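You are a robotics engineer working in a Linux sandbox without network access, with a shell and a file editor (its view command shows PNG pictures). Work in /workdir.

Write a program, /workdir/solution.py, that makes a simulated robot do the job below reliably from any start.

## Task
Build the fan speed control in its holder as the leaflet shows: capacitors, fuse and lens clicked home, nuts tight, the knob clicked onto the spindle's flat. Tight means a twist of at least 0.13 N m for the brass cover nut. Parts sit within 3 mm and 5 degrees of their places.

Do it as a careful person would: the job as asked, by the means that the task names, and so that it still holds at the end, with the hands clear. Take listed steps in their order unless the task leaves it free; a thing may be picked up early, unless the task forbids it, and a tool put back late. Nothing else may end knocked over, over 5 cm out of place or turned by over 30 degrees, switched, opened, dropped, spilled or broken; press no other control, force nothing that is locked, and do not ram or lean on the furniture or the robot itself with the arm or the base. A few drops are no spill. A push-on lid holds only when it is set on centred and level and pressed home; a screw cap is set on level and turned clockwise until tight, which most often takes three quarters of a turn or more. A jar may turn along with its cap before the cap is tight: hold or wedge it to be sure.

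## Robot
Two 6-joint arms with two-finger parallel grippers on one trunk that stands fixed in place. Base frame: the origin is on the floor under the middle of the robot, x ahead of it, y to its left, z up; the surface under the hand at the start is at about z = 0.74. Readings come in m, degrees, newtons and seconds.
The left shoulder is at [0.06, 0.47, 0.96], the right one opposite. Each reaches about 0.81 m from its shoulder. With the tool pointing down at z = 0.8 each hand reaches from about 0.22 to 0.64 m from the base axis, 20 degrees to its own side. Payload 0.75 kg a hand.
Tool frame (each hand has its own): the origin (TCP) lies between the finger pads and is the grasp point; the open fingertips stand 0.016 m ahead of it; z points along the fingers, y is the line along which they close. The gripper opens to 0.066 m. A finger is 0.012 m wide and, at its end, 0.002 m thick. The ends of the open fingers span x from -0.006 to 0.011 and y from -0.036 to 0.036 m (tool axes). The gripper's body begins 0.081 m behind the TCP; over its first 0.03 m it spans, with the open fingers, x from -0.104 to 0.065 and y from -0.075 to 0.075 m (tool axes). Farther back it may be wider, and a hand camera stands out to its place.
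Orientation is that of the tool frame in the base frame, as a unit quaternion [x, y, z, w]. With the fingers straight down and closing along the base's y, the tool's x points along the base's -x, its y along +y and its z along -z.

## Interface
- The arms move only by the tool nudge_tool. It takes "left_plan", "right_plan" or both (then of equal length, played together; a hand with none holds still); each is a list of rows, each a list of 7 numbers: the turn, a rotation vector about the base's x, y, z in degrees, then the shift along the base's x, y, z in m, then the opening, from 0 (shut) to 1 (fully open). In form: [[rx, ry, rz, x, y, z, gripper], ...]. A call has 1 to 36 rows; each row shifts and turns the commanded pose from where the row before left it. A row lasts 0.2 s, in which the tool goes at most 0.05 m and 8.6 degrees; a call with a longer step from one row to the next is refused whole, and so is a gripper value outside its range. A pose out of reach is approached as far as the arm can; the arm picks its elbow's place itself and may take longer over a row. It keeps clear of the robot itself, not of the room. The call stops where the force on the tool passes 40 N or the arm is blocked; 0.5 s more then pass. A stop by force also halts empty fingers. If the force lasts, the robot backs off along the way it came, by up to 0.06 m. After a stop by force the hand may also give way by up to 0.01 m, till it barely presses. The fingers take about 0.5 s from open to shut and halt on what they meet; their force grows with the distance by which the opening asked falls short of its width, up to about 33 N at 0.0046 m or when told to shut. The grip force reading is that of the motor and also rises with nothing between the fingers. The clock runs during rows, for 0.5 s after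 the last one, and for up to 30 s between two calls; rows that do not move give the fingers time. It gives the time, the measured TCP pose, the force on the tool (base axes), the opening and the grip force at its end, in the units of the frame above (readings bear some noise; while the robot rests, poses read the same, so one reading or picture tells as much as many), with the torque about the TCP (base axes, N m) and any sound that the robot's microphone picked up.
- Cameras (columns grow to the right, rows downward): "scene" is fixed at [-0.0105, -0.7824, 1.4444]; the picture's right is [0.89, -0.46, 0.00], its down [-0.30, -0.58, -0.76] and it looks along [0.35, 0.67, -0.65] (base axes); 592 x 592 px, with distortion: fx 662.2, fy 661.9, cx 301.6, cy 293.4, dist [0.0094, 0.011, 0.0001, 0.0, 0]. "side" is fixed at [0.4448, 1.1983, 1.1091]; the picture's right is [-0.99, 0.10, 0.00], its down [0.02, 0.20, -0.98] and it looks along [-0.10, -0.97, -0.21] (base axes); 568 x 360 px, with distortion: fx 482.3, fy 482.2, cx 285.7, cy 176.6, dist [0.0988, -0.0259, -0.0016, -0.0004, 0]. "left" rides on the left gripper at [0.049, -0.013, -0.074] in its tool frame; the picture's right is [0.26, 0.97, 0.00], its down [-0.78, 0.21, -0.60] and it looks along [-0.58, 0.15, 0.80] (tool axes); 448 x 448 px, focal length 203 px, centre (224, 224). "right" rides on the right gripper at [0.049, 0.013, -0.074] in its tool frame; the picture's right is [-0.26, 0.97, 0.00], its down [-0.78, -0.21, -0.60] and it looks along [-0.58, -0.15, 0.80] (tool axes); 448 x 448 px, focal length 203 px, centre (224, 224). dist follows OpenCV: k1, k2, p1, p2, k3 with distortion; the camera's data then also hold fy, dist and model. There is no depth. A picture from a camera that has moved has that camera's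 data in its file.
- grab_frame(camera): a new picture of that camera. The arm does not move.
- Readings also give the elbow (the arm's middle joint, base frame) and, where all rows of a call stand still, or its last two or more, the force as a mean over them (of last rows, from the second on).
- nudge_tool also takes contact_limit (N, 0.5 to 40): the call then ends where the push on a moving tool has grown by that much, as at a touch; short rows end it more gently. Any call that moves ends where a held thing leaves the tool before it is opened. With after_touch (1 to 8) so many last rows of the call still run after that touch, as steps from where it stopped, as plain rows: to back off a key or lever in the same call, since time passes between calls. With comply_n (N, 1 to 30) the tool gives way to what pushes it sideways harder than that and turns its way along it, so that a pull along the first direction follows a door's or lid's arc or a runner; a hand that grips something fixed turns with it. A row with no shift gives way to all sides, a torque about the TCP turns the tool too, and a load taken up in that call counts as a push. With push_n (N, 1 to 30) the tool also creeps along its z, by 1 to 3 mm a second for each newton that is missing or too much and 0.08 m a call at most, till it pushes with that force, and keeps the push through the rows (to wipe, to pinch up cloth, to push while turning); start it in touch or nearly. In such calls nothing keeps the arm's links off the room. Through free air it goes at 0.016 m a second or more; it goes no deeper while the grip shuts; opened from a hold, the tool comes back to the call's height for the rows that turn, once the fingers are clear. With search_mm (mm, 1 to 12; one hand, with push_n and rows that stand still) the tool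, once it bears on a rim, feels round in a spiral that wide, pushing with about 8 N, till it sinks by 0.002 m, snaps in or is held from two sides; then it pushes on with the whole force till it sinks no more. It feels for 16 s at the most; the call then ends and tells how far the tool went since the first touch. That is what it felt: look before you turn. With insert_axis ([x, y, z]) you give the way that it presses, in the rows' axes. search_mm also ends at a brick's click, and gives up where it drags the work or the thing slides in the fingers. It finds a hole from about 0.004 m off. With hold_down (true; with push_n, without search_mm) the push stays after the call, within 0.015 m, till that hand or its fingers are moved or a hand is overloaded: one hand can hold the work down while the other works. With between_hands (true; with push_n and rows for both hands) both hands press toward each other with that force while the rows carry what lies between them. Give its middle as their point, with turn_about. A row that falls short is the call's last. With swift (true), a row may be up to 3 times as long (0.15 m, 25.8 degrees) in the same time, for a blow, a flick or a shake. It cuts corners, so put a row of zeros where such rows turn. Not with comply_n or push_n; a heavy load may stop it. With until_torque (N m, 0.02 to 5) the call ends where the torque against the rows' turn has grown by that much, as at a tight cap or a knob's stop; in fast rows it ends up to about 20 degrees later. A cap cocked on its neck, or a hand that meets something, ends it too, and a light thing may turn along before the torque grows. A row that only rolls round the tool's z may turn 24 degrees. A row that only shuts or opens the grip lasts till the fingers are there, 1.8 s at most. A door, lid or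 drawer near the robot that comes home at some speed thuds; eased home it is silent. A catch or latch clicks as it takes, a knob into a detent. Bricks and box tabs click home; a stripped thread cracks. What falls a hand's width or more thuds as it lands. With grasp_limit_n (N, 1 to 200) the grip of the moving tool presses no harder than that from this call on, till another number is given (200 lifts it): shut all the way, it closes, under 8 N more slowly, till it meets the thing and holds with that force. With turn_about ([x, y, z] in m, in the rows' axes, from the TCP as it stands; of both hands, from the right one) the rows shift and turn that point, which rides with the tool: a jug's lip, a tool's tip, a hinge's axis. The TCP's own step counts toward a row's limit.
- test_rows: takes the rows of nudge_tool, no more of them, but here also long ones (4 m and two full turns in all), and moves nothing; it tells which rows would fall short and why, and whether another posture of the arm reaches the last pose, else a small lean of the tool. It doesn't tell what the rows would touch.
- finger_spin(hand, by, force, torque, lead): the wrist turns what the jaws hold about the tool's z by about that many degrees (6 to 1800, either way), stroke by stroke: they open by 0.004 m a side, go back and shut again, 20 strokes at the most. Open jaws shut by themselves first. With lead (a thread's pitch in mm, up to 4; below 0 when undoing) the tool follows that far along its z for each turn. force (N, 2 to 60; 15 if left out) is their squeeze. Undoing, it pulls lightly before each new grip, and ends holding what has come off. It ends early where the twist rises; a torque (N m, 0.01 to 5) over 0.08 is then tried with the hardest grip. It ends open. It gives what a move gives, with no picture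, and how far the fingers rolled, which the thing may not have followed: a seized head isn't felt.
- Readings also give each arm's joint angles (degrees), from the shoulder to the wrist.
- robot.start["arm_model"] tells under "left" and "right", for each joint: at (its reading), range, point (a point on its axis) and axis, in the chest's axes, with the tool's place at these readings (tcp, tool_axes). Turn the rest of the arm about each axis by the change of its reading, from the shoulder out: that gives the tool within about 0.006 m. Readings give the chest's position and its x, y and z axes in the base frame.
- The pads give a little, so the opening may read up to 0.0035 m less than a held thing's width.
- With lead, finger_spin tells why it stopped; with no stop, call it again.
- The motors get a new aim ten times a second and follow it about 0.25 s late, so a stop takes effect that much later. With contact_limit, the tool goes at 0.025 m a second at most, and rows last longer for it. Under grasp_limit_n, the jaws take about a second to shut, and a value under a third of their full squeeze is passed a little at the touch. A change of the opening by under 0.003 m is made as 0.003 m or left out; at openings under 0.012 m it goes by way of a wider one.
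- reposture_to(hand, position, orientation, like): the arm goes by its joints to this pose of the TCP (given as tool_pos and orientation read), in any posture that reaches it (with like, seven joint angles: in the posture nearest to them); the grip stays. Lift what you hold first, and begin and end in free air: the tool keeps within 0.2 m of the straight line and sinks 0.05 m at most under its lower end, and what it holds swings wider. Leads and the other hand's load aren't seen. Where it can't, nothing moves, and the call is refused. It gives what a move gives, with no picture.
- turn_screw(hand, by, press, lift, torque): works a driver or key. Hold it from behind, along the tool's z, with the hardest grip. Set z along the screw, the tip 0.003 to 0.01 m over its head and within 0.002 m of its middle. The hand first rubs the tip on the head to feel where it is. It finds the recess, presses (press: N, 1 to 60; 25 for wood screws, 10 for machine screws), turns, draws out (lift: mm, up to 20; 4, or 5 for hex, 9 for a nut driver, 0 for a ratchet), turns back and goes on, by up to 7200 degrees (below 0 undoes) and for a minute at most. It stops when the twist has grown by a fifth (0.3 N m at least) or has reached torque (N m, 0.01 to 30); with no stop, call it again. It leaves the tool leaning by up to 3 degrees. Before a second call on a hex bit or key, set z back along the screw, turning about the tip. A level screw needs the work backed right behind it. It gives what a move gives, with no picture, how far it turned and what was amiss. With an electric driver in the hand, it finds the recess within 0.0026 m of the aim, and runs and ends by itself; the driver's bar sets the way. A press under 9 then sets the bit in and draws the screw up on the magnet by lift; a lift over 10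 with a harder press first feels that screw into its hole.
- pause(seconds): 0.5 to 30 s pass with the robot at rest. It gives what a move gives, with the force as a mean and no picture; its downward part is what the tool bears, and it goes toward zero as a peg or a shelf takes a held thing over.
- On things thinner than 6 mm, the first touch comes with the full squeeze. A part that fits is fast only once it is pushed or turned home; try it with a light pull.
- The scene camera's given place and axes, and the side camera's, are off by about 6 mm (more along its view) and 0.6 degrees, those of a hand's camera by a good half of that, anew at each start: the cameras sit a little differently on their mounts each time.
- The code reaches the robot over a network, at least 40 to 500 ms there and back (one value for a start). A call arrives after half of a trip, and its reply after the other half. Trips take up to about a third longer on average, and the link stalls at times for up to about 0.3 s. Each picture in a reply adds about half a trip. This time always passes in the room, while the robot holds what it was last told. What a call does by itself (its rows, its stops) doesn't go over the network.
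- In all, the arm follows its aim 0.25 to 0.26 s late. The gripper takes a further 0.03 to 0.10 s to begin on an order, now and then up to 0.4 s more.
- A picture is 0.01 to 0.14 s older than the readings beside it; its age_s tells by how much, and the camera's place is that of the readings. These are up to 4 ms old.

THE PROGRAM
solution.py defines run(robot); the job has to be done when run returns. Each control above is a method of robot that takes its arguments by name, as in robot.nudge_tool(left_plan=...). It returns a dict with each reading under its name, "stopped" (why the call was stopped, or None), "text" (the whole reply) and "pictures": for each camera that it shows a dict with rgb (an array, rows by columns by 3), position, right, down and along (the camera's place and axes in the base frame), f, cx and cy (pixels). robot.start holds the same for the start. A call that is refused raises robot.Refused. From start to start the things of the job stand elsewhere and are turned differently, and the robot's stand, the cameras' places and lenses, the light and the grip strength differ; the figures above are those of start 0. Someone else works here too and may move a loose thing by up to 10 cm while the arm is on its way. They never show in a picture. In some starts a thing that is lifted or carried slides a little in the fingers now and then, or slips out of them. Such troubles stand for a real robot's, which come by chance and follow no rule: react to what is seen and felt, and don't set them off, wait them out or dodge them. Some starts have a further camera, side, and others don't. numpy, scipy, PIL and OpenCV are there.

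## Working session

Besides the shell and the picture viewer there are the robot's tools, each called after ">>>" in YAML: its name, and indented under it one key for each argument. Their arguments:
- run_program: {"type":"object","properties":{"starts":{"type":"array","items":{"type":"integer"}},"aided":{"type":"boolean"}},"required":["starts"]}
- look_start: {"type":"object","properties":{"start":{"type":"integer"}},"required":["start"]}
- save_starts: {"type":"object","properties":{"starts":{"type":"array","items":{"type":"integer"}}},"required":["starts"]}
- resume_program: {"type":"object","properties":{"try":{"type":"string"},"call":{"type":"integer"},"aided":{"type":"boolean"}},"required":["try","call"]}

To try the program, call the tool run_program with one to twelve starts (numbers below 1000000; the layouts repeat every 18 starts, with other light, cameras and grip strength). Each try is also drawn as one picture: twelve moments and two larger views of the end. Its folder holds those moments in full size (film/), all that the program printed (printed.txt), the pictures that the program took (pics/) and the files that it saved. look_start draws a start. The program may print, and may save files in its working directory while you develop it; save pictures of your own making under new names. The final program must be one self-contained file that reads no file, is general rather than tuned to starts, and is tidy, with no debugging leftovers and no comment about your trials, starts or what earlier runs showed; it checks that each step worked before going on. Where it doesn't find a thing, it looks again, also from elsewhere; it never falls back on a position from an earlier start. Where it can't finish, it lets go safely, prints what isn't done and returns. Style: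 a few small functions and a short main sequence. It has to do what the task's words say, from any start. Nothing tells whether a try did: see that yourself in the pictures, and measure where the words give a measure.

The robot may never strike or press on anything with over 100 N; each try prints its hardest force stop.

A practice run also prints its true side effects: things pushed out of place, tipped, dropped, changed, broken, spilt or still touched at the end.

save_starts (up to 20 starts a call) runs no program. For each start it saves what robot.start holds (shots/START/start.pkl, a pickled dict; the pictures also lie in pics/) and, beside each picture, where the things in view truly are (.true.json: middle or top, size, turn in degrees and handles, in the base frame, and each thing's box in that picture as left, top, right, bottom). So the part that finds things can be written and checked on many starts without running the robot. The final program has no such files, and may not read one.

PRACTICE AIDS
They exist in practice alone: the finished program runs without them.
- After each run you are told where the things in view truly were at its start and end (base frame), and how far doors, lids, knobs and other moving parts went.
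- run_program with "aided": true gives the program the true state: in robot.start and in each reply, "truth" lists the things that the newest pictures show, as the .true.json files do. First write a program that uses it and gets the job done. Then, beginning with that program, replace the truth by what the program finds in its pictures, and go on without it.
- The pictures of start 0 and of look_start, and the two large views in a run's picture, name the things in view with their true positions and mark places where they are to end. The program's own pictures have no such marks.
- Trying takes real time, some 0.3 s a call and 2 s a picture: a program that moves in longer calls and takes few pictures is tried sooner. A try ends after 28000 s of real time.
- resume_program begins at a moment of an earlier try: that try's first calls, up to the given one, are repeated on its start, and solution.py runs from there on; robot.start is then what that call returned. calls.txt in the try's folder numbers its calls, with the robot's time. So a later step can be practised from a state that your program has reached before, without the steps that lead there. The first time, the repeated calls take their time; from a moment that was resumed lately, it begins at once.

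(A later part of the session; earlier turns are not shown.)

View /workdir/tmp/a.png

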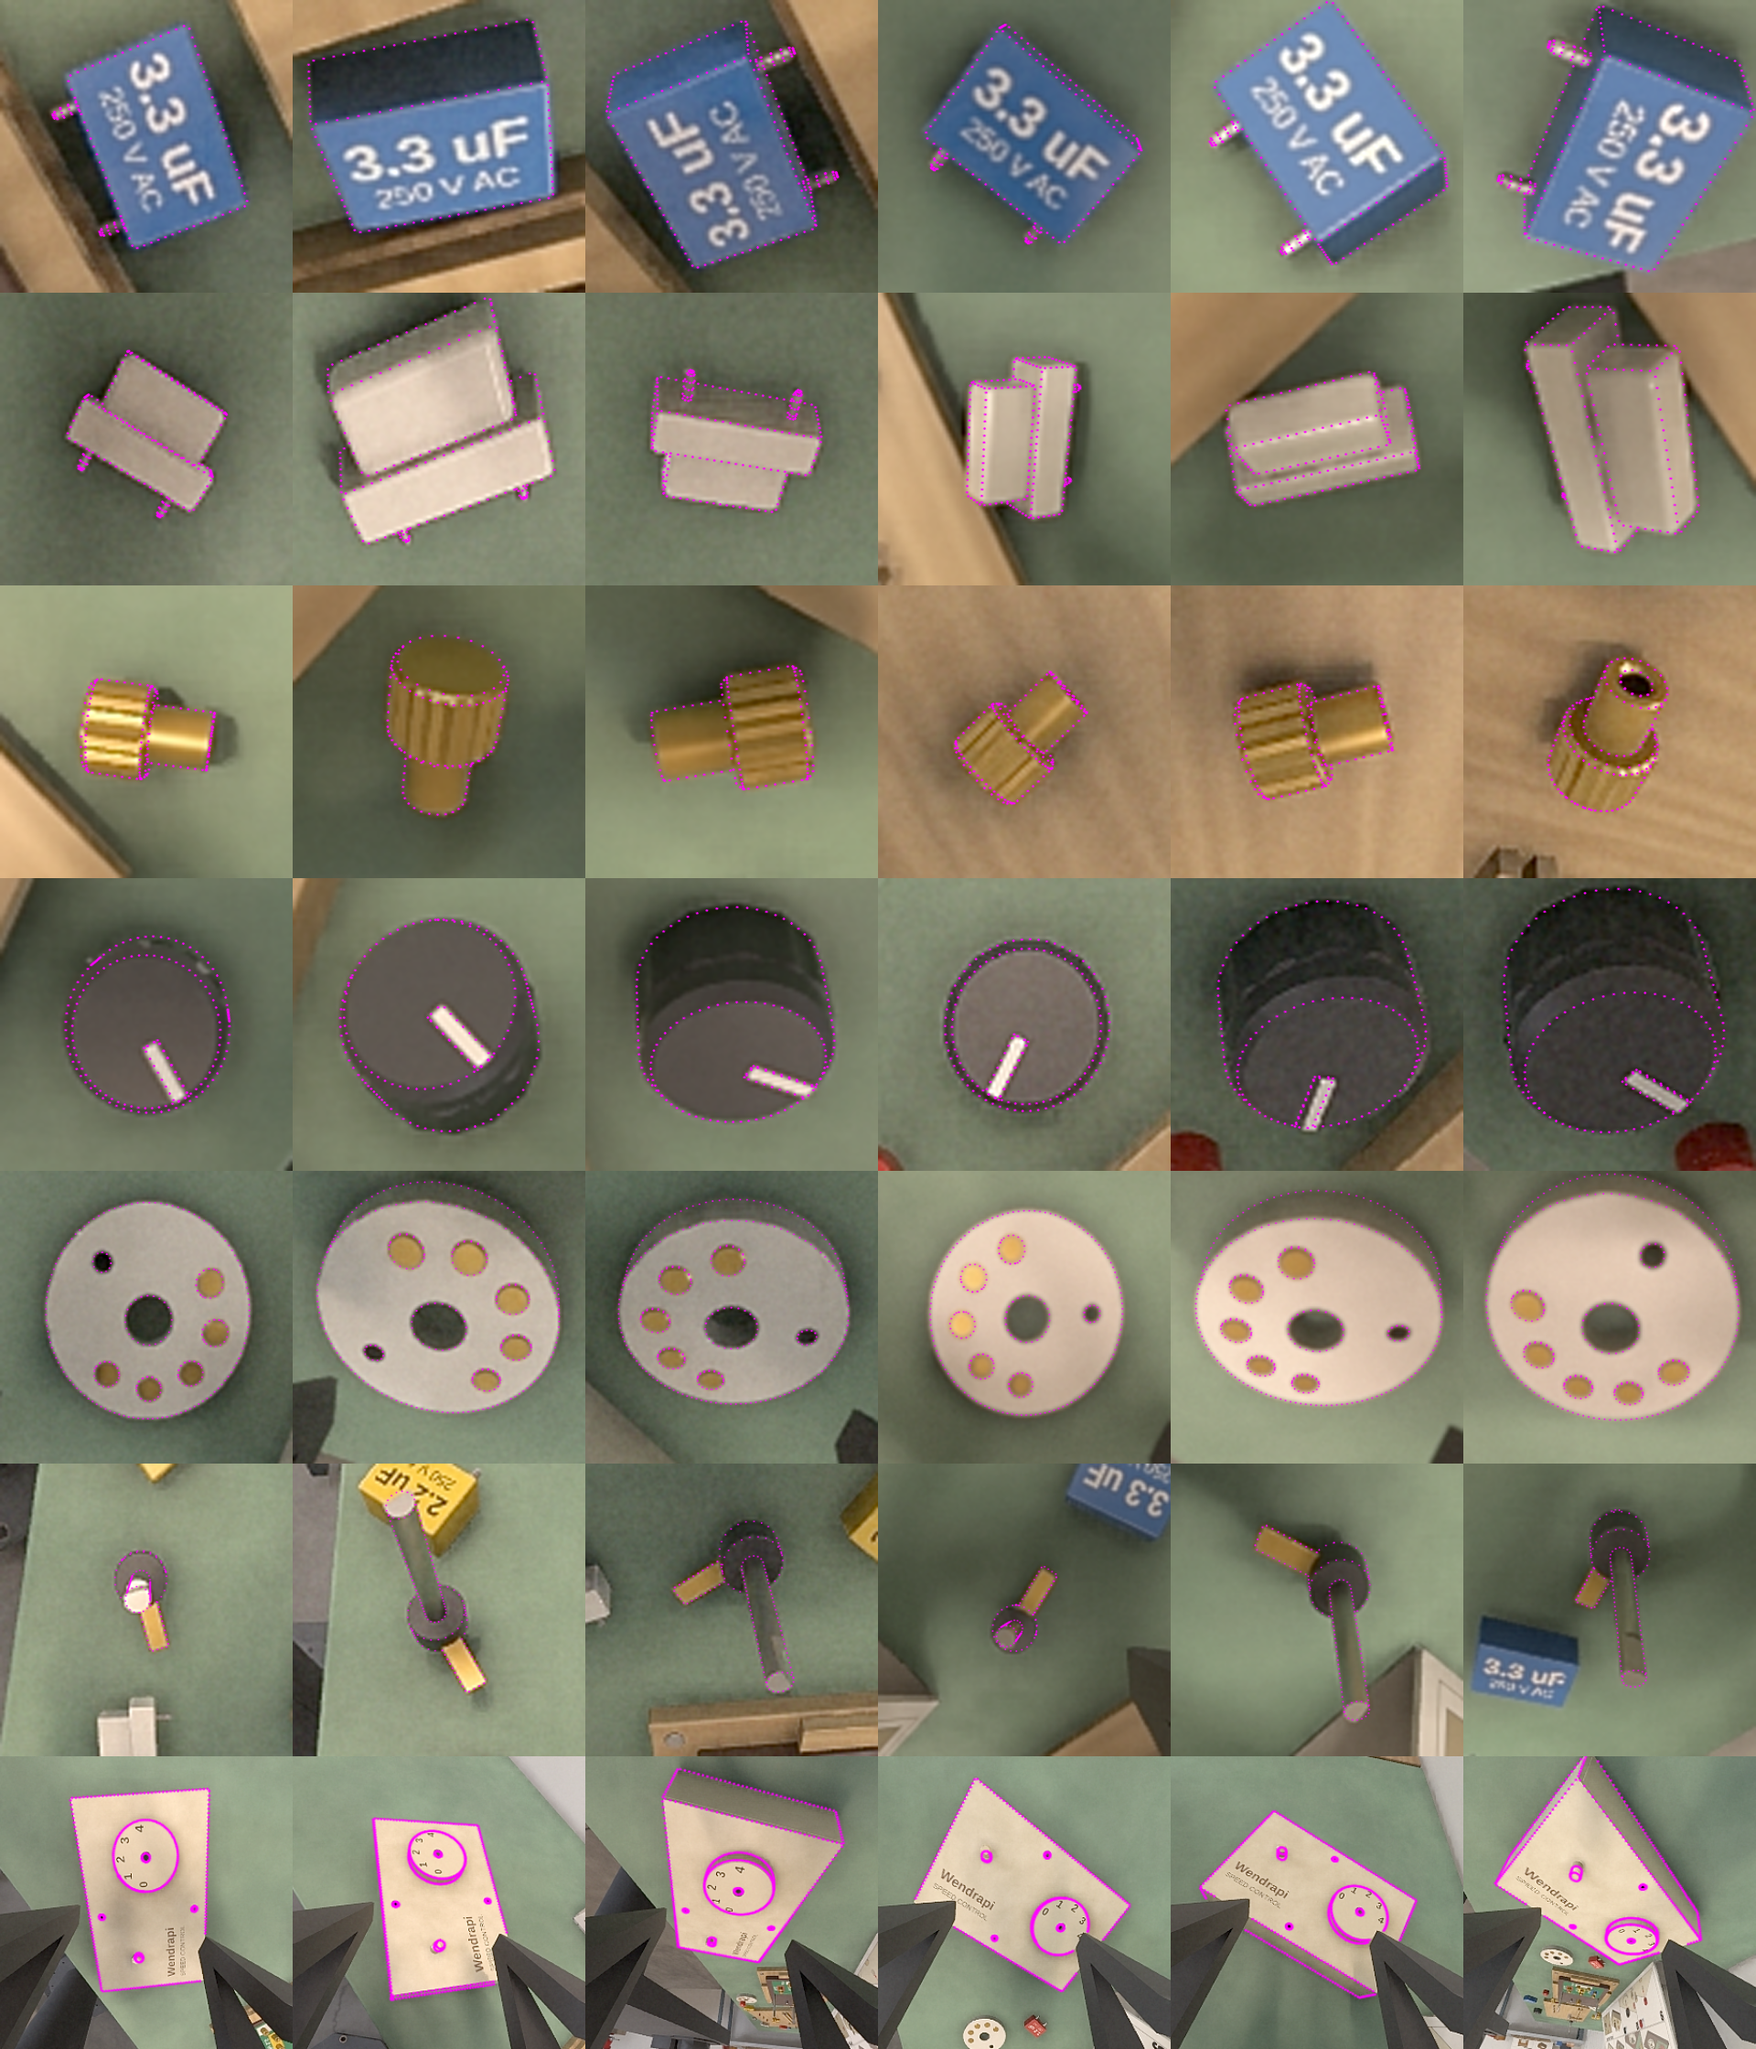

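```bash
cd /workdir && ls && cat order && wc -l src/* && cat src/geo.py src/kin.py src/solid.py
```

```text
__pycache__
ba0.py
bb.py
d2.py
dev.py
ds.py
dv.py
fb.py
fb2.py
kc.py
kin0.py
mk
order
pics
py
runs
shots
solution.py
specs.py
src
start0
tl.py
tmp
x_arm.py
x_base.py
geo kin solid vision models arm room setup
  176 src/arm.py
   57 src/geo.py
   60 src/kin.py
   50 src/models.py
   72 src/room.py
  132 src/setup.py
  113 src/solid.py
  147 src/vision.py
  807 total
from functools import cached_property
from itertools import product

import numpy as np
import cv2
from scipy.optimize import least_squares
from scipy.spatial import ConvexHull
from scipy.spatial.transform import Rotation

MM = 0.001
X, Y, Z = np.eye(3)


# ---------------------------------------------------------------- poses (4 x 4, single or stacked)

def unit(v):
    return v / np.maximum(np.linalg.norm(v, axis=-1, keepdims=True), 1e-12)


def pose(rotation=np.eye(3), position=np.zeros(3)):
    rotation, position = np.asarray(rotation, float), np.asarray(position, float)
    out = np.zeros(np.broadcast_shapes(rotation.shape[:-2], position.shape[:-1]) + (4, 4))
    out[..., :3, :3], out[..., :3, 3], out[..., 3, 3] = rotation, position, 1
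    return out


def shift(position):
    return pose(position=position)


def turn(axis, degrees):
    vector = np.radians(np.asarray(degrees, float))[..., None] * axis
    return pose(Rotation.from_rotvec(vector.reshape(-1, 3)).as_matrix().reshape(vector.shape + (3,)))


def inverse(T):
    back = np.swapaxes(T[..., :3, :3], -1, -2)
    return pose(back, -(back @ T[..., :3, 3:])[..., 0])


def apply(T, points):
    return points @ np.swapaxes(T[..., :3, :3], -1, -2) + (T[:3, 3] if T.ndim == 2 else T[..., None, :3, 3])


def nudged(T, step):
    """T shifted by step[:3] and turned about its own origin by the rotation vector step[3:]."""
    return pose(Rotation.from_rotvec(step[3:]).as_matrix() @ T[:3, :3], T[:3, 3] + step[:3])


def step_between(A, B):
    between = B[..., :3, :3] @ np.swapaxes(A[..., :3, :3], -1, -2)
    vector = Rotation.from_matrix(between.reshape(-1, 3, 3)).as_rotvec().reshape(between.shape[:-1])
    return np.concatenate([B[..., :3, 3] - A[..., :3, 3], vector], -1)


def cross_matrix(v):
    return np.cross(np.eye(3), np.asarray(v)[..., None, :])


# ---------------------------------------------------------------- arm kinematics

UPPER_ARM, FOREARM, HAND = np.array([0.0595, 0, 0.3]), 0.3, 0.1997
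JOINT_AXES = (Z, Y, Y, Z, Y, Z)
JOINT_LOW = np.array([-170, -100, 22, -165, 12, -168.])
JOINT_HIGH = np.array([170, 68, 165, 165, 120, 168.])


def chain(shoulder, q):
    """Frames of the six joints and of the tool at joint angles q (degrees)."""
    links = (shoulder, 0 * Z, UPPER_ARM, FOREARM * Z, 0 * Z, 0 * Z)
    T, frames = np.eye(4), []
    for k in range(6):
        T = T @ shift(links[k]) @ turn(JOINT_AXES[k], q[..., k])
        frames.append(T)
    return frames + [T @ shift(HAND * Z)]


def jacobian(shoulder, q):
    """Shift and turn of the tool for each radian of each joint."""
    frames = chain(shoulder, q)
    axes = np.array([F[:3, :3] @ a for F, a in zip(frames, JOINT_AXES)])
    levers = frames[6][:3, 3] - np.array([F[:3, 3] for F in frames[:6]])
    return np.c_[np.cross(axes, levers), axes].T


def joints_for(shoulder, T):
    """Joint angles (elbow up, wrist bent down) that give the tool poses T."""
    wrist = T[..., :3, 3] - HAND * T[..., :3, 2] - shoulder
    span, upper = np.linalg.norm(wrist, axis=-1), np.linalg.norm(UPPER_ARM)
    bend = np.arccos(np.clip((span ** 2 - upper ** 2 - FOREARM ** 2) / (2 * upper * FOREARM), -1, 1))
    crank = np.arctan2(UPPER_ARM[0], UPPER_ARM[2])
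    lean = np.arccos(wrist[..., 2] / span) - np.arctan2(FOREARM * np.sin(bend), upper + FOREARM * np.cos(bend))
    q0, q1, q2 = np.degrees([np.arctan2(wrist[..., 1], wrist[..., 0]), lean - crank, bend + crank])
    R = inverse(turn(Z, q0) @ turn(Y, q1 + q2)) @ T
    q3, q4, q5 = np.degrees([np.arctan2(R[..., 1, 2], R[..., 0, 2]), np.arccos(np.clip(R[..., 2, 2], -1, 1)),
                             np.arctan2(R[..., 2, 1], -R[..., 2, 0])])
    return np.stack([q0, q1, q2, q3, q4, q5], -1)


def joint_margin(q):
    return np.minimum(q - JOINT_LOW, JOINT_HIGH - q).min(-1)


def hand_pose(position, heading=0., tilt=0., flip=0.):
    """Tool pose whose fingers point down, tilted toward the heading; flip 180 puts the camera on top."""
    return shift(position) @ turn(Z, heading) @ turn(Y, 180 - np.asarray(tilt, float)) @ turn(Z, flip)


def gravity_load(shoulder, q):
    """Torque (N m) of the arm's own weight on each joint."""
    frames, load = chain(shoulder, q), np.zeros(np.shape(q))
    for link, centre, mass in ((1, (.02, 0, .2), .8), (2, (0, 0, .17), .75), (5, (-.01, 0, .07), .9)):
        point = (frames[link] @ np.r_[centre, 1])[..., :3]
        for k in range(6 if link == 5 else link + 1):
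            moment = np.cross(point - frames[k][..., :3, 3], -9.81 * mass * Z)
            load[..., k] += (moment * (frames[k][..., :3, :3] @ JOINT_AXES[k])).sum(-1)
    return load


# ---------------------------------------------------------------- shapes made of convex solids (given in mm)

class Solid:
    """A convex solid with one paint, its face planes and points along its edges."""

    def __init__(self, corners, paint, spacing=1.5):
        corners = np.asarray(corners, float) * MM
        self.raw = corners
        hull = ConvexHull(corners)
        self.paint, self.corners = paint, corners[hull.vertices]
        self.planes, face = np.unique(hull.equations.round(9), axis=0, return_inverse=True)
        self.middle = (corners.min(0) + corners.max(0)) / 2
        self.radius = np.linalg.norm(corners - self.middle, axis=1).max()
        rows = []
        for i, k in np.argwhere(face[hull.neighbors] > face[:, None]):
            a, b = corners[np.delete(hull.simplices[i], k)]
            length = np.linalg.norm(b - a)
            count = max(1, round(length / (spacing * MM)))
            normals = self.planes[[face[i], face[hull.neighbors[i, k]]], :3].ravel()
            rows += [np.r_[a + (b - a) * (n + .5) / count, (b - a) / count, normals]
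                     for n in range(count) if length > .2 * MM]
        self.edges = np.reshape(rows, (-1, 4, 3))


def block(x, y, z, paint, spacing=1.5):
    return Solid([(a, b, c) for a in x for b in y for c in z], paint, spacing)


def lathe(profile, paint, at=(0, 0), sides=24):
    """A solid of revolution about z from (radius, height) pairs."""
    angles = np.arange(sides) * 2 * np.pi / sides
    ring = np.c_[np.cos(angles), np.sin(angles)] * (1 + 3.3 / sides ** 2)
    return Solid([(*(point * r + at), z) for r, z in profile for point in ring], paint)


def rod(radius, z, paint, at=(0, 0), sides=24):
    return lathe([(radius, z[0]), (radius, z[1])], paint, at, sides)


class Shape:
    def __init__(self, solids):
        self.solids = solids
        self.edges = np.concatenate([s.edges for s in solids])
        self.owner = np.concatenate([np.full(len(s.edges), k) for k, s in enumerate(solids)])
        self.corners = np.concatenate([s.corners for s in solids])
        self.middles = np.array([s.middle for s in solids])
        self.radii = np.array([s.radius for s in solids])
        self.planes = np.concatenate([s.planes for s in solids])
        self.firsts = np.cumsum([0] + [len(s.planes) for s in solids[:-1]])
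        self.low, self.high = self.corners.min(0), self.corners.max(0)
        self.middle = (self.low + self.high) / 2

    def distance(self, points, far=.03):
        """About how far the points lie outside the shape; infinite for those farther than far from its box."""
        distance = np.full(points.shape[:-1], np.inf)
        near = np.maximum(self.low - points, points - self.high).max(-1) < far
        if near.any():
            heights = points[near] @ self.planes[:, :3].T + self.planes[:, 3]
            distance[near] = np.maximum.reduceat(heights, self.firsts, axis=1).min(1)
        return distance

    @cached_property
    def patches(self):
        """Small pieces that make up the outer surface: their middles, normals times areas, and paints."""
        random, rows = np.random.default_rng(0), []
        area = np.prod(np.sort(self.high - self.low)[1:]) / 110
        for solid in self.solids:
            triangles = solid.corners[ConvexHull(solid.corners).simplices]
            normals = np.cross(triangles[:, 1] - triangles[:, 0], triangles[:, 2] - triangles[:, 0]) / 2
            normals *= np.sign(((triangles[:, 0] - solid.corners.mean(0)) * normals).sum(1))[:, None]
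            areas = np.cumsum(np.linalg.norm(normals, axis=1))
            count = max(12, int(areas[-1] / area))
            picks = np.searchsorted(areas, (np.arange(count) + .5) / count * areas[-1])
            points = (random.dirichlet(np.ones(3), count)[:, None] @ triangles[picks])[:, 0]
            rows.append(np.c_[points, unit(normals[picks]) * areas[-1] / count, np.full(count, solid.paint)])
        rows = np.concatenate(rows)
        rows = rows[self.distance(rows[:, :3] + unit(rows[:, 3:6]) * .2 * MM) > .1 * MM]
        return rows[:, :3], rows[:, 3:6], rows[:, 6].astype(int)

    def skin(self, spacing):
        """Points about so many mm apart all over the shape's surface."""
        points = [self.corners]
        for solid in self.solids:
            for triangle in solid.corners[ConvexHull(solid.corners).simplices]:
                n = int(np.ptp(triangle, axis=0).max() / (spacing * MM) * 2) + 1
                points.append(np.array([(i, j, n - i - j) for i in range(n + 1) for j in range(n + 1 - i)]) @ triangle / n)
        points = np.concatenate(points)
        return points[np.unique(np.round(points / (spacing * MM)), axis=0, return_index=True)[1]]

    def outline(self, eye):
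        """Mask of the edge points that show as an edge from the point eye."""
        point, _, one, two = self.edges.transpose(1, 0, 2)
        faces_one, faces_two = ((eye - point) * one).sum(1) > 0, ((eye - point) * two).sum(1) > 0
        return (faces_one != faces_two) | (faces_one & ((one * two).sum(1) < .8))


def cast(scene, eye, rays):
    """Distance to, and paint of, the first thing that each ray meets in a list of (shape, pose)."""
    depth, paint = np.full(len(rays), np.inf), np.full(len(rays), -1)
    for shape, T in scene:
        origin, ways = (eye - T[:3, 3]) @ T[:3, :3], rays @ T[:3, :3]
        offset = shape.middles - origin
        near = (offset ** 2).sum(1) - np.maximum(ways @ offset.T, 0) ** 2 < shape.radii ** 2
        for k in np.flatnonzero(near.any(0)):
            solid, index = shape.solids[k], np.flatnonzero(near[:, k])
            slope = ways[index] @ solid.planes[:, :3].T + 1e-15
            t = -(solid.planes[:, :3] @ origin + solid.planes[:, 3]) / slope
            enter, leave = np.where(slope < 0, t, 0).max(1), np.where(slope > 0, t, np.inf).min(1)
            hit = (enter < leave) & (enter < depth[index])
            depth[index[hit]], paint[index[hit]] = enter[hit], solid.paint
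    return depth, paint
```

```bash
cd /workdir && cat src/vision.py src/models.py
```

```text
# ---------------------------------------------------------------- pictures

(TABLE, WOOD, BROWN, BOARD, RED, YELLOW, BLUE, WHITE, BRASS, STEEL, BLACK, CREAM, FINGER) = range(13)
# paint: colour (log red/green, log green/blue), its least and greatest share, its spread, and the
# darkest and lightest log brightness beside the table's
PAINTS = {TABLE: ((-.21, .09), .85, 1.25, .04, -1.1, .5), WOOD: ((.17, .23), .85, 1.35, .04, -.8, .6),
          BROWN: ((.15, .01), .6, 1.7, .05, -1.2, -.1), BOARD: ((-.51, .22), .65, 1.3, .08, -1.1, .3),
          RED: ((.78, .05), .45, 1.7, .14, -1., .7), YELLOW: ((.16, .85), .5, 1.6, .12, -.7, .7),
          BLUE: ((-.46, -.5), .35, 1.6, .12, -1.1, .6), WHITE: ((.02, .04), 0, 1.5, .05, -.25, 1.),
          BRASS: ((.22, .62), .6, 1.8, .12, -1.2, .7), STEEL: ((.04, .04), 0, 1.5, .07, -1.3, 1.),
          BLACK: ((.01, -.01), 0, 1.5, .06, -3., -.6), CREAM: ((.05, .15), .7, 1.6, .04, -.4, .8),
          FINGER: ((.01, 0), 0, 1.5, .07, -3., -.3)}
PAIRS = np.array([[1., -1, 0], [0, 1, -1]]).T


class View:
    """A hand camera's picture, with the camera's pose and the things that may hide others in it."""

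    def __init__(self, picture, camera, table_colour):
        self.rgb = picture['rgb'].astype(np.float32)
        self.focal, self.centre = picture['f'], np.array([picture['cx'], picture['cy']]) - .5
        self.camera, self.hiders, self.maps = camera, [], {}
        logs = np.log(cv2.GaussianBlur(self.rgb, (0, 0), .7) + 12)
        colour = np.dstack([logs @ PAIRS, logs.max(2)]).astype(np.float32)
        self.table_colour = table_colour
        if table_colour is None:
            green = (colour[..., 0] < -.05) & (colour[..., 1] > .05) & (colour[..., 1] - colour[..., 0] > .22)
            self.table_colour = np.median(colour[green], 0) if green.any() else np.r_[PAINTS[TABLE][0], 5]
        for tolerance in (.09, .05):
            table = np.linalg.norm(colour[..., :2] - self.table_colour[:2], axis=2) < tolerance
            if table.mean() > .03:
                self.table_colour = np.r_[np.median(colour[table, :2], 0), np.percentile(colour[table, 2], 65)]
        self.colour = colour - (self.table_colour - [*PAINTS[TABLE][0], 0]).astype(np.float32)

    def project(self, points):
        local = (points - self.camera[:3, 3]) @ self.camera[:3, :3]
        return local[..., :2] / np.maximum(local[..., 2:], 1e-3) * self.focal + self.centre

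    def rays(self, pixels):
        return unit(np.c_[(pixels - self.centre) / self.focal, np.ones(len(pixels))]) @ self.camera[:3, :3].T

    def inside(self, pixels, border=3):
        return (np.abs(pixels - self.centre) < self.centre - border).all(-1)

    def open_pixels(self):
        """1 where no hider covers the picture, else 0."""
        size = self.rgb.shape[0]
        grid = np.stack(np.meshgrid(*[np.arange(1.5, size, 4)] * 2), -1)
        fingers = [hider for hider in self.hiders if hider[0] in FINGER_MASKS]
        covered = np.isfinite(cast(fingers, self.camera[:3, 3], self.rays(grid.reshape(-1, 2)))[0])
        return cv2.resize(1 - np.float32(covered.reshape(grid.shape[:2])), (size, size)).round()

    def likeness(self, paint):
        """How much each pixel looks like the paint, from 0 to 1."""
        if paint not in self.maps:
            hue, least, most, spread, darkest, lightest = PAINTS[paint]
            hue, light = np.float32(hue), self.colour[..., 2]
            share = np.clip(self.colour[..., :2] @ hue / (hue @ hue), least, most)
            off = ((self.colour[..., :2] - share[..., None] * hue) ** 2).sum(2) / spread ** 2
            self.maps[paint] = np.exp(-.5 * (off + ((light - light.clip(darkest, lightest)) / .15) ** 2))
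        return self.maps[paint]


def sample(image, pixels):
    pixels = pixels.astype(np.float32)
    return cv2.remap(image, pixels[..., 0], pixels[..., 1], cv2.INTER_LINEAR, borderMode=cv2.BORDER_REPLICATE)


def seen_edges(view, shape, T):
    """The shape's edge points in sight: place, pixel, tangent in pixels and the paints on both sides."""
    eye = view.camera[:3, 3]
    edges = shape.edges[shape.outline(apply(inverse(T), eye))]
    points = apply(T, edges[:, 0])
    pixels = view.project(points)
    keep = view.inside(pixels)
    points, pixels = points[keep], pixels[keep]
    tangents = view.project(points + edges[keep, 1] @ T[:3, :3].T) - pixels
    across = 1.2 * unit(tangents) @ [[0, 1], [-1, 0]]
    rays = view.rays(np.concatenate([pixels, pixels - across, pixels + across]))
    own_depth, own_paint = (a.reshape(3, -1) for a in cast([(shape, T)], eye, rays))
    depth, paint = (a.reshape(3, -1) for a in cast(view.hiders, eye, rays))
    distance = np.linalg.norm(points - eye, axis=1)
    keep = (own_depth[0] > distance - .3 * MM) & (depth.min(0) > distance - .5 * MM) & (paint != FINGER).all(0)
    paints = np.where(own_depth < depth, own_paint, paint)[1:]
    return points[keep], pixels[keep], tangents[keep], paints[:, keep]


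def edge_candidates(view, pixels, tangents, paints, reach):
    """For each edge point the three likeliest offsets of the edge in the picture, with their scores."""
    along = unit(tangents)[:, None]
    steps = np.arange(-np.ceil(reach) - 2, np.ceil(reach) + 2.1, .5)
    lines = pixels[:, None] + steps[:, None] * (along @ [[0, 1], [-1, 0]])
    profile = sum(sample(view.rgb, lines + k * along) for k in (-.8, 0, .8)) / 3
    change = np.linalg.norm(profile[:, 5:-1] - profile[:, 1:-5] + profile[:, 4:-2] - profile[:, 2:-4], axis=2)
    change /= np.sqrt(profile[:, 3:-3].mean(2) + 20)
    looks = np.zeros(paints.shape + steps.shape)
    for paint in np.unique(paints[paints >= 0]):
        rows = (paints == paint).any(0)
        like = sample(view.likeness(paint), lines[rows])
        for side in (0, 1):
            mine, theirs = paints[side, rows, None], paints[1 - side, rows, None]
            looks[side, rows] += (mine == paint) * like + ((mine < 0) & (theirs == paint)) * (1 - .8 * like)
    before, peak, after = change[:, :-2], change[:, 1:-1], change[:, 2:]
    score = ((peak >= before) & (peak > after)) * peak ** 2 / (peak ** 2 + 9)
    score = score * (.25 + .75 * looks[0, :, :-8]) * (.25 + .75 * looks[1, :, 8:])
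    offset = steps[4:-4] + .25 * (before - after) / np.minimum(before - 2 * peak + after, -1e-6)
    best = np.argsort(-score, axis=1)[:, :3]
    return np.take_along_axis(offset, best, 1), np.take_along_axis(score, best, 1)


def edge_terms(view, shape, T, reach):
    """How each edge point moves across itself with the pose, where it may lie, and its weight."""
    points, pixels, tangents, paints = seen_edges(view, shape, T)
    if len(points) == 0:
        return np.zeros((0, 6)), np.zeros((0, 3)), np.zeros((0, 3)), np.zeros(0)
    across = unit(tangents) @ [[0, 1], [-1, 0]]
    slope = np.stack([((view.project(points + 1e-6 * e) - pixels) * across).sum(1) for e in np.eye(3)], 1) * 1e6
    slope = np.c_[slope, np.cross(points - T[:3, 3], slope)]
    weight = np.minimum(np.linalg.norm(tangents, axis=1) / 3, 1)
    return (slope, *edge_candidates(view, pixels, tangents, paints, reach), weight)


def spread(shifts, turns, frame=np.eye(4)):
    """Information matrix of a pose that is known to so many mm and degrees along the frame's axes."""
    sigma = np.r_[np.ones(3) * shifts * MM, np.radians(np.ones(3) * turns)]
    axes = np.kron(np.eye(2), frame[:3, :3])
    return axes @ np.diag(sigma ** -2.) @ axes.T


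def refine(views, shape, T, prior, reaches=(5, 3, 2, 1.5), centre=None):
    """Fit the pose to the edges in the views. Gives the pose, its information and the share of edges found."""
    centre = T if centre is None else centre
    shapes = shape if isinstance(shape, list) else [shape] * len(views)
    for reach in reaches:
        terms = [edge_terms(view, seen, T, reach) for view, seen in zip(views, shapes)]
        slope, offset, score, weight = (np.concatenate(part) for part in zip(*terms))
        step, pull = np.zeros(6), prior @ step_between(T, centre)
        for sigma in np.geomspace(reach / 1.5, max(reach / 4, .45), 5):
            belief = score * np.exp(-.5 * ((offset - (slope @ step)[:, None]) / sigma) ** 2)
            belief /= belief.sum(1, keepdims=True) + .08
            found = weight * belief.sum(1)
            information = slope.T @ (slope * found[:, None])
            step = np.linalg.solve(information + prior, slope.T @ (weight * (belief * offset).sum(1)) + pull)
        T = nudged(T, step)
    return T, information, found.sum() / (weight.sum() + 2)


# ---------------------------------------------------------------- the hand, the base and the parts

def finger_shape(side, margin=0.):
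    m = margin
    blade = [(x, y, 15.5 + m) for x in (8.25 + m, -1.4 - m) for y in (.1 - m, 2.5 + m)]
    blade += [(19 + m, 4.6 - m, -35), (19 + m, 23 + m, -35), (-24.4 - m, 6.3 - m, -50), (-24.4 - m, 25 + m, -50)]
    knuckle = [(x, y, z) for y in (5 - m, 30 + m) for x, z in
               ((18, -34), (28 + m, -46), (29 + m, -55), (22, -81), (-20, -81), (-26 - m, -55), (-23, -50))]
    return Shape([Solid(np.multiply(corners, (1, side, 1)), FINGER) for corners in (blade, knuckle)])


def fingers_at(tool, width, shapes):
    return [(shape, tool @ shift(side * width / 2 * Y)) for shape, side in zip(shapes, (-1, 1))]


def pad(x, y, half_x, half_y, paint):
    return block((x - half_x, x + half_x), (y - half_y, y + half_y), (-.1, .04), paint)


def base_shape():
    solids = [block((-54.8, 54.8), (-84.7, 84.7), (-7, 0), BROWN, 2.5), block((-43.5, 45), (7.1, 81.1), (-.1, .02), BOARD),
              pad(28.5, 42, 8.2, 18.2, BLUE), pad(0, 42, 7.2, 16.2, YELLOW), pad(-28.5, 42, 6.7, 14.2, RED),
              pad(0, 71, 17.5, 7.1, WHITE), rod(6.4, (0, 10), BRASS, (0, -38)), rod(2.25, (0, 7), STEEL, (-18.7, -38), 12)]
    for side in (-1, 1):
        sockets = ((28.5, 42 + 12 * side), (0, 42 + 10 * side), (-28.5, 42 + 8 * side), (11 * side, 71))
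        solids += [rod(4.05, (0, 7), BRASS, at, 16) for at in sockets]
        solids += [rod(2.15, (0, 36.5), STEEL, (43.6 * side, 8), 12),
                   lathe([(2.45, 36.5), (2.45, 48.5), (1.5, 50.5)], STEEL, (43.6 * side, 8), 12)]
    return Shape(solids)


def holder_shape():
    solids = [block((-67.5, 67.5), (-97.8, 97.8), (-17, -7), WOOD, 2.5)]
    for side in (-1, 1):
        solids += [block((55.5 * side, 67.5 * side), (-44.7, 44.7), (-7, -2.2), WOOD, 2.5),
                   block((-29.7, 29.7), (85.5 * side, 97.8 * side), (-7, -2.2), WOOD, 2.5)]
    return Shape(solids)


FINGERS = [finger_shape(side) for side in (-1, 1)]
FINGER_MASKS = [finger_shape(side, 1.) for side in (-1, 1)]
BASE, HOLDER = base_shape(), holder_shape()
FIXTURE = Shape(BASE.solids + HOLDER.solids)
TRAY = Shape([block((-75, 75), (-120, 120), (-12, 0), WOOD, 3)])
LEAFLET = Shape([Solid([(x, y, z) for y in (-210, 210) for x, z in ((0, 0), (121, 0), (121, 295))], WHITE, 6)])
HAND_BODY = Shape([block(x, y, z, FINGER, 50) for x, y, z in (
    ((-104, -58), (-22, 22), (-140, -88)), ((-60, -15), (-22, 22), (-140, -100)), ((-24, 24), (-75, 75), (-102, -81)),
    ((-30, 30), (-42, 42), (-150, -95)), ((20, 65), (-28, 28), (-100, -74)), ((-28, 28), (-32, 32), (-225, -150)))])
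```

```bash
cd /workdir && cat src/arm.py src/room.py
```

```text
# ---------------------------------------------------------------- one arm: readings, calibration and moves

FULL_WIDTH = .0659
# Degrees by which a joint's command must lead it: against sag, and against friction in the way it moves.
SAG, SAG_PER_LOAD = np.array([0, -.14, 0, 0, .05, 0]), np.array([0, -.135, -.165, -.9, -.85, 0])
FRICTION, FRICTION_PER_LOAD = np.array([.26, .09, .05, .25, .2, .4]), np.array([0, .087, .12, 0, 0, 0])
COMPLIANCE = np.array([1., .25, .25, 3., 1.5, 3.])
# Likely size of each calibration term: joint offsets, shoulder shift, camera shift and camera turn.
CALIBRATION_SPREAD = np.r_[1, 1, 1, 3.5, 3, 3, [8 * MM] * 3, [.6 * MM] * 3, [.004] * 3]


class Setback(Exception):
    """A step did not work."""


class Arm:
    def __init__(self, robot, side):
        self.robot, self.side, self.sign = robot, side, 1 if side == 'left' else -1
        self.shoulder = np.add(robot.start['arm_model'][side]['point'][1], robot.start['chest position'])
        self.calibration, self.sightings = np.zeros(15), []
        self.opening, self.load, self.table_colour = FULL_WIDTH, None, None
        self.ways, self.trim = np.ones(6), np.zeros((2, 6))
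        self.read(robot.start)
        self.aim, self.anchored = self.q, False
        self.mount = inverse(self.reported) @ camera_pose(robot.start['pictures'][side])

    def read(self, reply):
        """Take in a reply; the joint angles are sharpened by the finer readings of the tool's pose."""
        get = lambda name: np.array(reply[f'{self.side}_{name}'], float)
        self.reported = pose(Rotation.from_quat(get('orientation')).as_matrix(), get('tool_pos'))
        q = get('joint angles')[[0, 1, 3, 4, 5, 6]] * [-self.sign, 1, 1, -self.sign, 1, -self.sign]
        weight = np.repeat([1 / (.06 * MM), 1 / .0008], 3)
        slope = np.radians(jacobian(self.shoulder, q)) * weight[:, None]
        miss = step_between(chain(self.shoulder, q)[6], self.reported) * weight
        self.q = q + np.linalg.solve(slope.T @ slope + np.eye(6) / .04 ** 2, slope.T @ miss)
        self.width, self.force = float(get('gripper_width')), get('force')
        self.stopped, self.text = reply['stopped'], reply['text']

    def frames(self, q, calibration=None):
        terms = self.calibration if calibration is None else calibration
        return chain(self.shoulder + terms[6:9], q + terms[:6])

    @property
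    def tool(self):
        return self.frames(self.q)[6]

    def camera(self, q, calibration=None):
        terms = self.calibration if calibration is None else calibration
        return self.frames(q, terms)[6] @ nudged(self.mount, terms[9:])

    def joints(self, T):
        return joints_for(self.shoulder + self.calibration[6:9], T) - self.calibration[:6]

    def recalibrate(self, base, base_spread):
        """Fit the calibration to all sightings of the base; gives the base's pose, corrected within its spread."""
        q, seen, trust = (np.array(part) for part in zip(*self.sightings))
        roots = np.swapaxes(np.linalg.cholesky(trust), 1, 2)
        placed = lambda scaled: base @ shift(np.r_[scaled[15:17], 0] * base_spread) @ turn(Z, scaled[17] * base_spread * 300)

        def misses(scaled):
            steps = step_between(placed(scaled), self.camera(q, scaled[:15] * CALIBRATION_SPREAD) @ seen)
            errors = (roots @ steps[..., None])[..., 0]
            return np.r_[(errors / (1 + (errors ** 2).sum(1, keepdims=True) / 25) ** .25).ravel(), scaled]

        best = least_squares(misses, np.r_[self.calibration / CALIBRATION_SPREAD, 0, 0, 0]).x
        self.calibration = best[:15] * CALIBRATION_SPREAD
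        return placed(best)

    def look(self):
        picture = self.robot.grab_frame(camera=self.side)['pictures'][self.side]
        view = View(picture, self.camera(self.q), self.table_colour)
        self.table_colour, view.hiders = view.table_colour, fingers_at(self.tool, self.width, FINGER_MASKS)
        return view

    def lead(self, q, ways):
        """How far the command must lead the joints at q while they move in the given ways."""
        load = gravity_load(self.shoulder, q)
        trim = np.where(ways > 0, self.trim[0], self.trim[1])
        return SAG + SAG_PER_LOAD * load + ways * (FRICTION + FRICTION_PER_LOAD * np.abs(load)) + trim

    def command(self, aims, **options):
        """Send the joint commands as rows of tool steps."""
        for first in range(0, len(aims), 36):
            batch = np.array([self.aim, *aims[first:first + 36]])
            poses = chain(self.shoulder, batch)[6]
            steps = step_between(poses[:-1], poses[1:])
            rows = np.c_[np.degrees(steps[:, 3:]), steps[:, :3], np.full(len(steps), self.opening / FULL_WIDTH)]
            self.read(self.robot.nudge_tool(**{f'{self.side}_plan': rows.tolist()}, **options))
            self.aim = batch[-1]
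            if self.stopped:
                self.aim, self.anchored = self.q + self.lead(self.q, 0 * self.ways), False
                raise Setback(f'the {self.side} arm was stopped: {self.stopped}')

    def anchor(self):
        """In free air, tie the commanded pose to a known one."""
        T = chain(self.shoulder, self.aim)[6]
        self.read(self.robot.reposture_to(hand=self.side, position=T[:3, 3].tolist(),
                                          orientation=Rotation.from_matrix(T[:3, :3]).as_quat().tolist()))
        self.anchored = True

    def follow(self, path, speed=1., push=np.zeros(6), **options):
        """Pass through the joint angles of the path, slowing toward its end; push is added to the command."""
        points = np.array([self.q, *path])
        lengths = np.r_[0, np.cumsum(row_lengths(self.shoulder, points))] / speed
        count = int(lengths[-1] * 1.3 + 2)
        shares = np.sin(np.linspace(0, np.pi / 2, count + 1)[1:] * .8) / np.sin(np.pi * .4)
        rows = np.array([np.interp(shares * lengths[-1], lengths + np.arange(len(points)) * 1e-9, joint)
                         for joint in points.T]).T
        rows[-1], ways, turning_point = points[-1], [], self.q
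        for q in rows:
            moved = np.abs(q - turning_point) > .04
            self.ways = np.where(moved, np.sign(q - turning_point), self.ways)
            turning_point = np.where(moved, q, turning_point)
            ways.append(self.ways)
        aims = rows + self.lead(rows, np.array(ways)) + push
        self.command(cut_into_rows(self.shoulder, self.aim, aims), **options)

    def learn_lead(self, before):
        """After a slow move in free air, correct the lead of the joints that moved."""
        moved = (self.q - before) * self.ways > .1
        error = np.clip(self.aim - self.q - self.lead(self.q, self.ways), -.5, .5)
        self.trim += .6 * moved * error * [self.ways > 0, self.ways < 0]

    def line_to(self, T):
        """Joint angles along the straight way from here to the tool pose T."""
        start, step = self.tool, step_between(self.tool, T)
        count = int(max(np.linalg.norm(step[:3]) / (8 * MM), np.linalg.norm(step[3:]) / .08)) + 1
        return self.joints(np.array([nudged(start, step * (k + 1) / count) for k in range(count)]))

    def glide(self, T, speed=.3):
        before = self.q
        self.follow(self.line_to(T), speed)
        self.learn_lead(before)

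    def settle(self, T, point=np.zeros(3), within=(.7, .7, 1.), tries=6):
        """Bring a point of the tool to within so many mm of where the pose T has it."""
        for _ in range(tries):
            step = step_between(self.tool @ shift(point), T @ shift(point))
            if np.linalg.norm(step[:3] / within) < MM and np.linalg.norm(step[3:]) < .025:
                return True
            slope = np.radians(jacobian(self.shoulder, self.q + self.calibration[:6]))
            slope[:3] -= cross_matrix(self.tool[:3, :3] @ point) @ slope[3:]
            weight = np.r_[3 / MM / np.array(within), [1 / .012] * 3]
            slope, step, cost = slope * weight[:, None], step * weight, np.array([6., 6, 5, 1, 1, .5])
            for _ in range(2):
                move = np.linalg.solve(slope.T @ slope + np.diag(cost ** 2), slope.T @ step)
                cost = np.where((move * self.ways < 0) & (np.abs(move) < [.15, .15, .15, 0, 0, 0]), 100, cost)
            before = self.q
            self.follow([self.q + move], .1)
            self.learn_lead(before)
        return False

    def grip(self, width, **options):
        self.opening = np.clip(width, 0, FULL_WIDTH)
        self.command([self.aim] * 3, **options)


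def row_lengths(shoulder, points):
    """How many rows at full speed each step between the joint angles takes."""
    poses = chain(shoulder, points)[6]
    steps = step_between(poses[:-1], poses[1:])
    return np.max([np.linalg.norm(steps[:, :3], axis=1) / .04, np.linalg.norm(steps[:, 3:], axis=1) / .13,
                   np.abs(np.diff(points, axis=0)).max(1) / 9], axis=0)


def cut_into_rows(shoulder, start, aims):
    points = np.array([start, *aims])
    counts = (row_lengths(shoulder, points) / 1.05).astype(int) + 1
    return np.concatenate([np.linspace(a, b, n + 1)[1:] for a, b, n in zip(points, points[1:], counts)])


def camera_pose(picture):
    left, _, right = np.linalg.svd(np.transpose([picture[axis] for axis in ('right', 'down', 'along')]))
    return pose(left @ right, picture['position'])


# ---------------------------------------------------------------- what stands where, and ways round it

TABLE_Z, BASE_Z, TRAY_Z = .74, .757, .752
FINGER_SKINS, BODY_SKIN = [finger.skin(5) for finger in FINGERS], HAND_BODY.skin(13)
UNEXPLORED = Shape([block((0, 1000), (-1000, 1000), (0, 75), TABLE, 500)])
WALL = Shape([block((121, 300), (-900, 900), (0, 900), WHITE, 500)])


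class Room:
    def __init__(self, robot):
        self.arms = [Arm(robot, 'right'), Arm(robot, 'left')]
        self.things = {'unexplored': (UNEXPLORED, shift(TABLE_Z * Z))}

    def pose_of(self, name):
        return self.things[name][1]

    def clearance(self, arm, q, width, load=None, ignore=()):
        """Least distance from the hand, its forearm and its load to everything else, for each set of joints."""
        frames = arm.frames(np.atleast_2d(q))
        skins = [skin + side * width / 2 * Y for skin, side in zip(FINGER_SKINS, (-1, 1))] + [BODY_SKIN]
        skins += [apply(load[1], load[0].skin_points)] if load else []
        local = np.concatenate(skins)
        points = np.concatenate([apply(frames[6], local), apply(frames[2], np.outer([.15, .2, .25, .3], Z))], 1)
        slack = np.r_[np.interp(-local[:, 2], [.02, .08], [0, 3 * MM]), [.03] * 4]
        distance = np.minimum(points[..., 2] - TABLE_Z, slack + .025)
        for name, (shape, T) in self.things.items():
            if name not in ignore:
                distance = np.minimum(distance, shape.distance(apply(inverse(T), points), slack + .025))
        return (distance - slack).min(1)

    def route(self, arm, goal, ignore=()):
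        """Joint angles that lead to the goal clear of everything, or None."""
        check = lambda q: self.clearance(arm, q, arm.opening if arm.load is None else arm.width, arm.load, ignore)
        ends = np.array([arm.q, goal])
        end_room, end_points = check(ends), arm.frames(ends)[6][:, :3, 3]
        lifts = sorted(product((0, 7, 15, 28, 45), repeat=2), key=sum)
        for lift, tuck in [(lift, tuck) for tuck in (0, .5, 1) for lift in lifts]:
            vias = ends - np.outer(lift, np.eye(6)[1])
            vias[:, 1:3] += tuck * ([-15, 115] - vias[:, 1:3])
            corners = np.array([ends[0], *vias, ends[1]])
            path = np.concatenate([np.linspace(a, b, int(n * 4) + 2)[1:] for a, b, n in
                                   zip(corners, corners[1:], row_lengths(arm.shoulder, corners))])
            away = np.linalg.norm(arm.frames(path)[6][:, None, :3, 3] - end_points, axis=2)
            needed = np.minimum((end_room - 2 * MM + .2 * away).min(1), 14 * MM)
            if (check(path[::4]) >= needed[::4]).all() and (check(path) >= needed).all():
                return path
        return None

    def travel(self, arm, goal, ignore=()):
        path = self.route(arm, goal, ignore)
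        if path is None:
            raise Setback(f'no free way for the {arm.side} arm')
        arm.follow(path, 1. if arm.load is None else .7)
        if not arm.anchored:
            arm.anchor()

    def park(self, arm):
        self.travel(arm, arm.joints(hand_pose([.26, .42 * arm.sign, 1.02], -15 * arm.sign)))

    def take_turn(self, arm):
        """Clear the other arm out of the way."""
        other = self.arms[arm is self.arms[0]]
        if other.tool[1, 3] * other.sign < .38 or other.tool[2, 3] < .98:
            self.park(other)


def strain(q):
    """How near joint angles come to their limits; infinite beyond them."""
    margin = np.minimum(q - JOINT_LOW, JOINT_HIGH - q)
    return np.where(margin.min(-1) > 0, np.exp(-margin.clip(0) / 10).sum(-1), np.inf)
```

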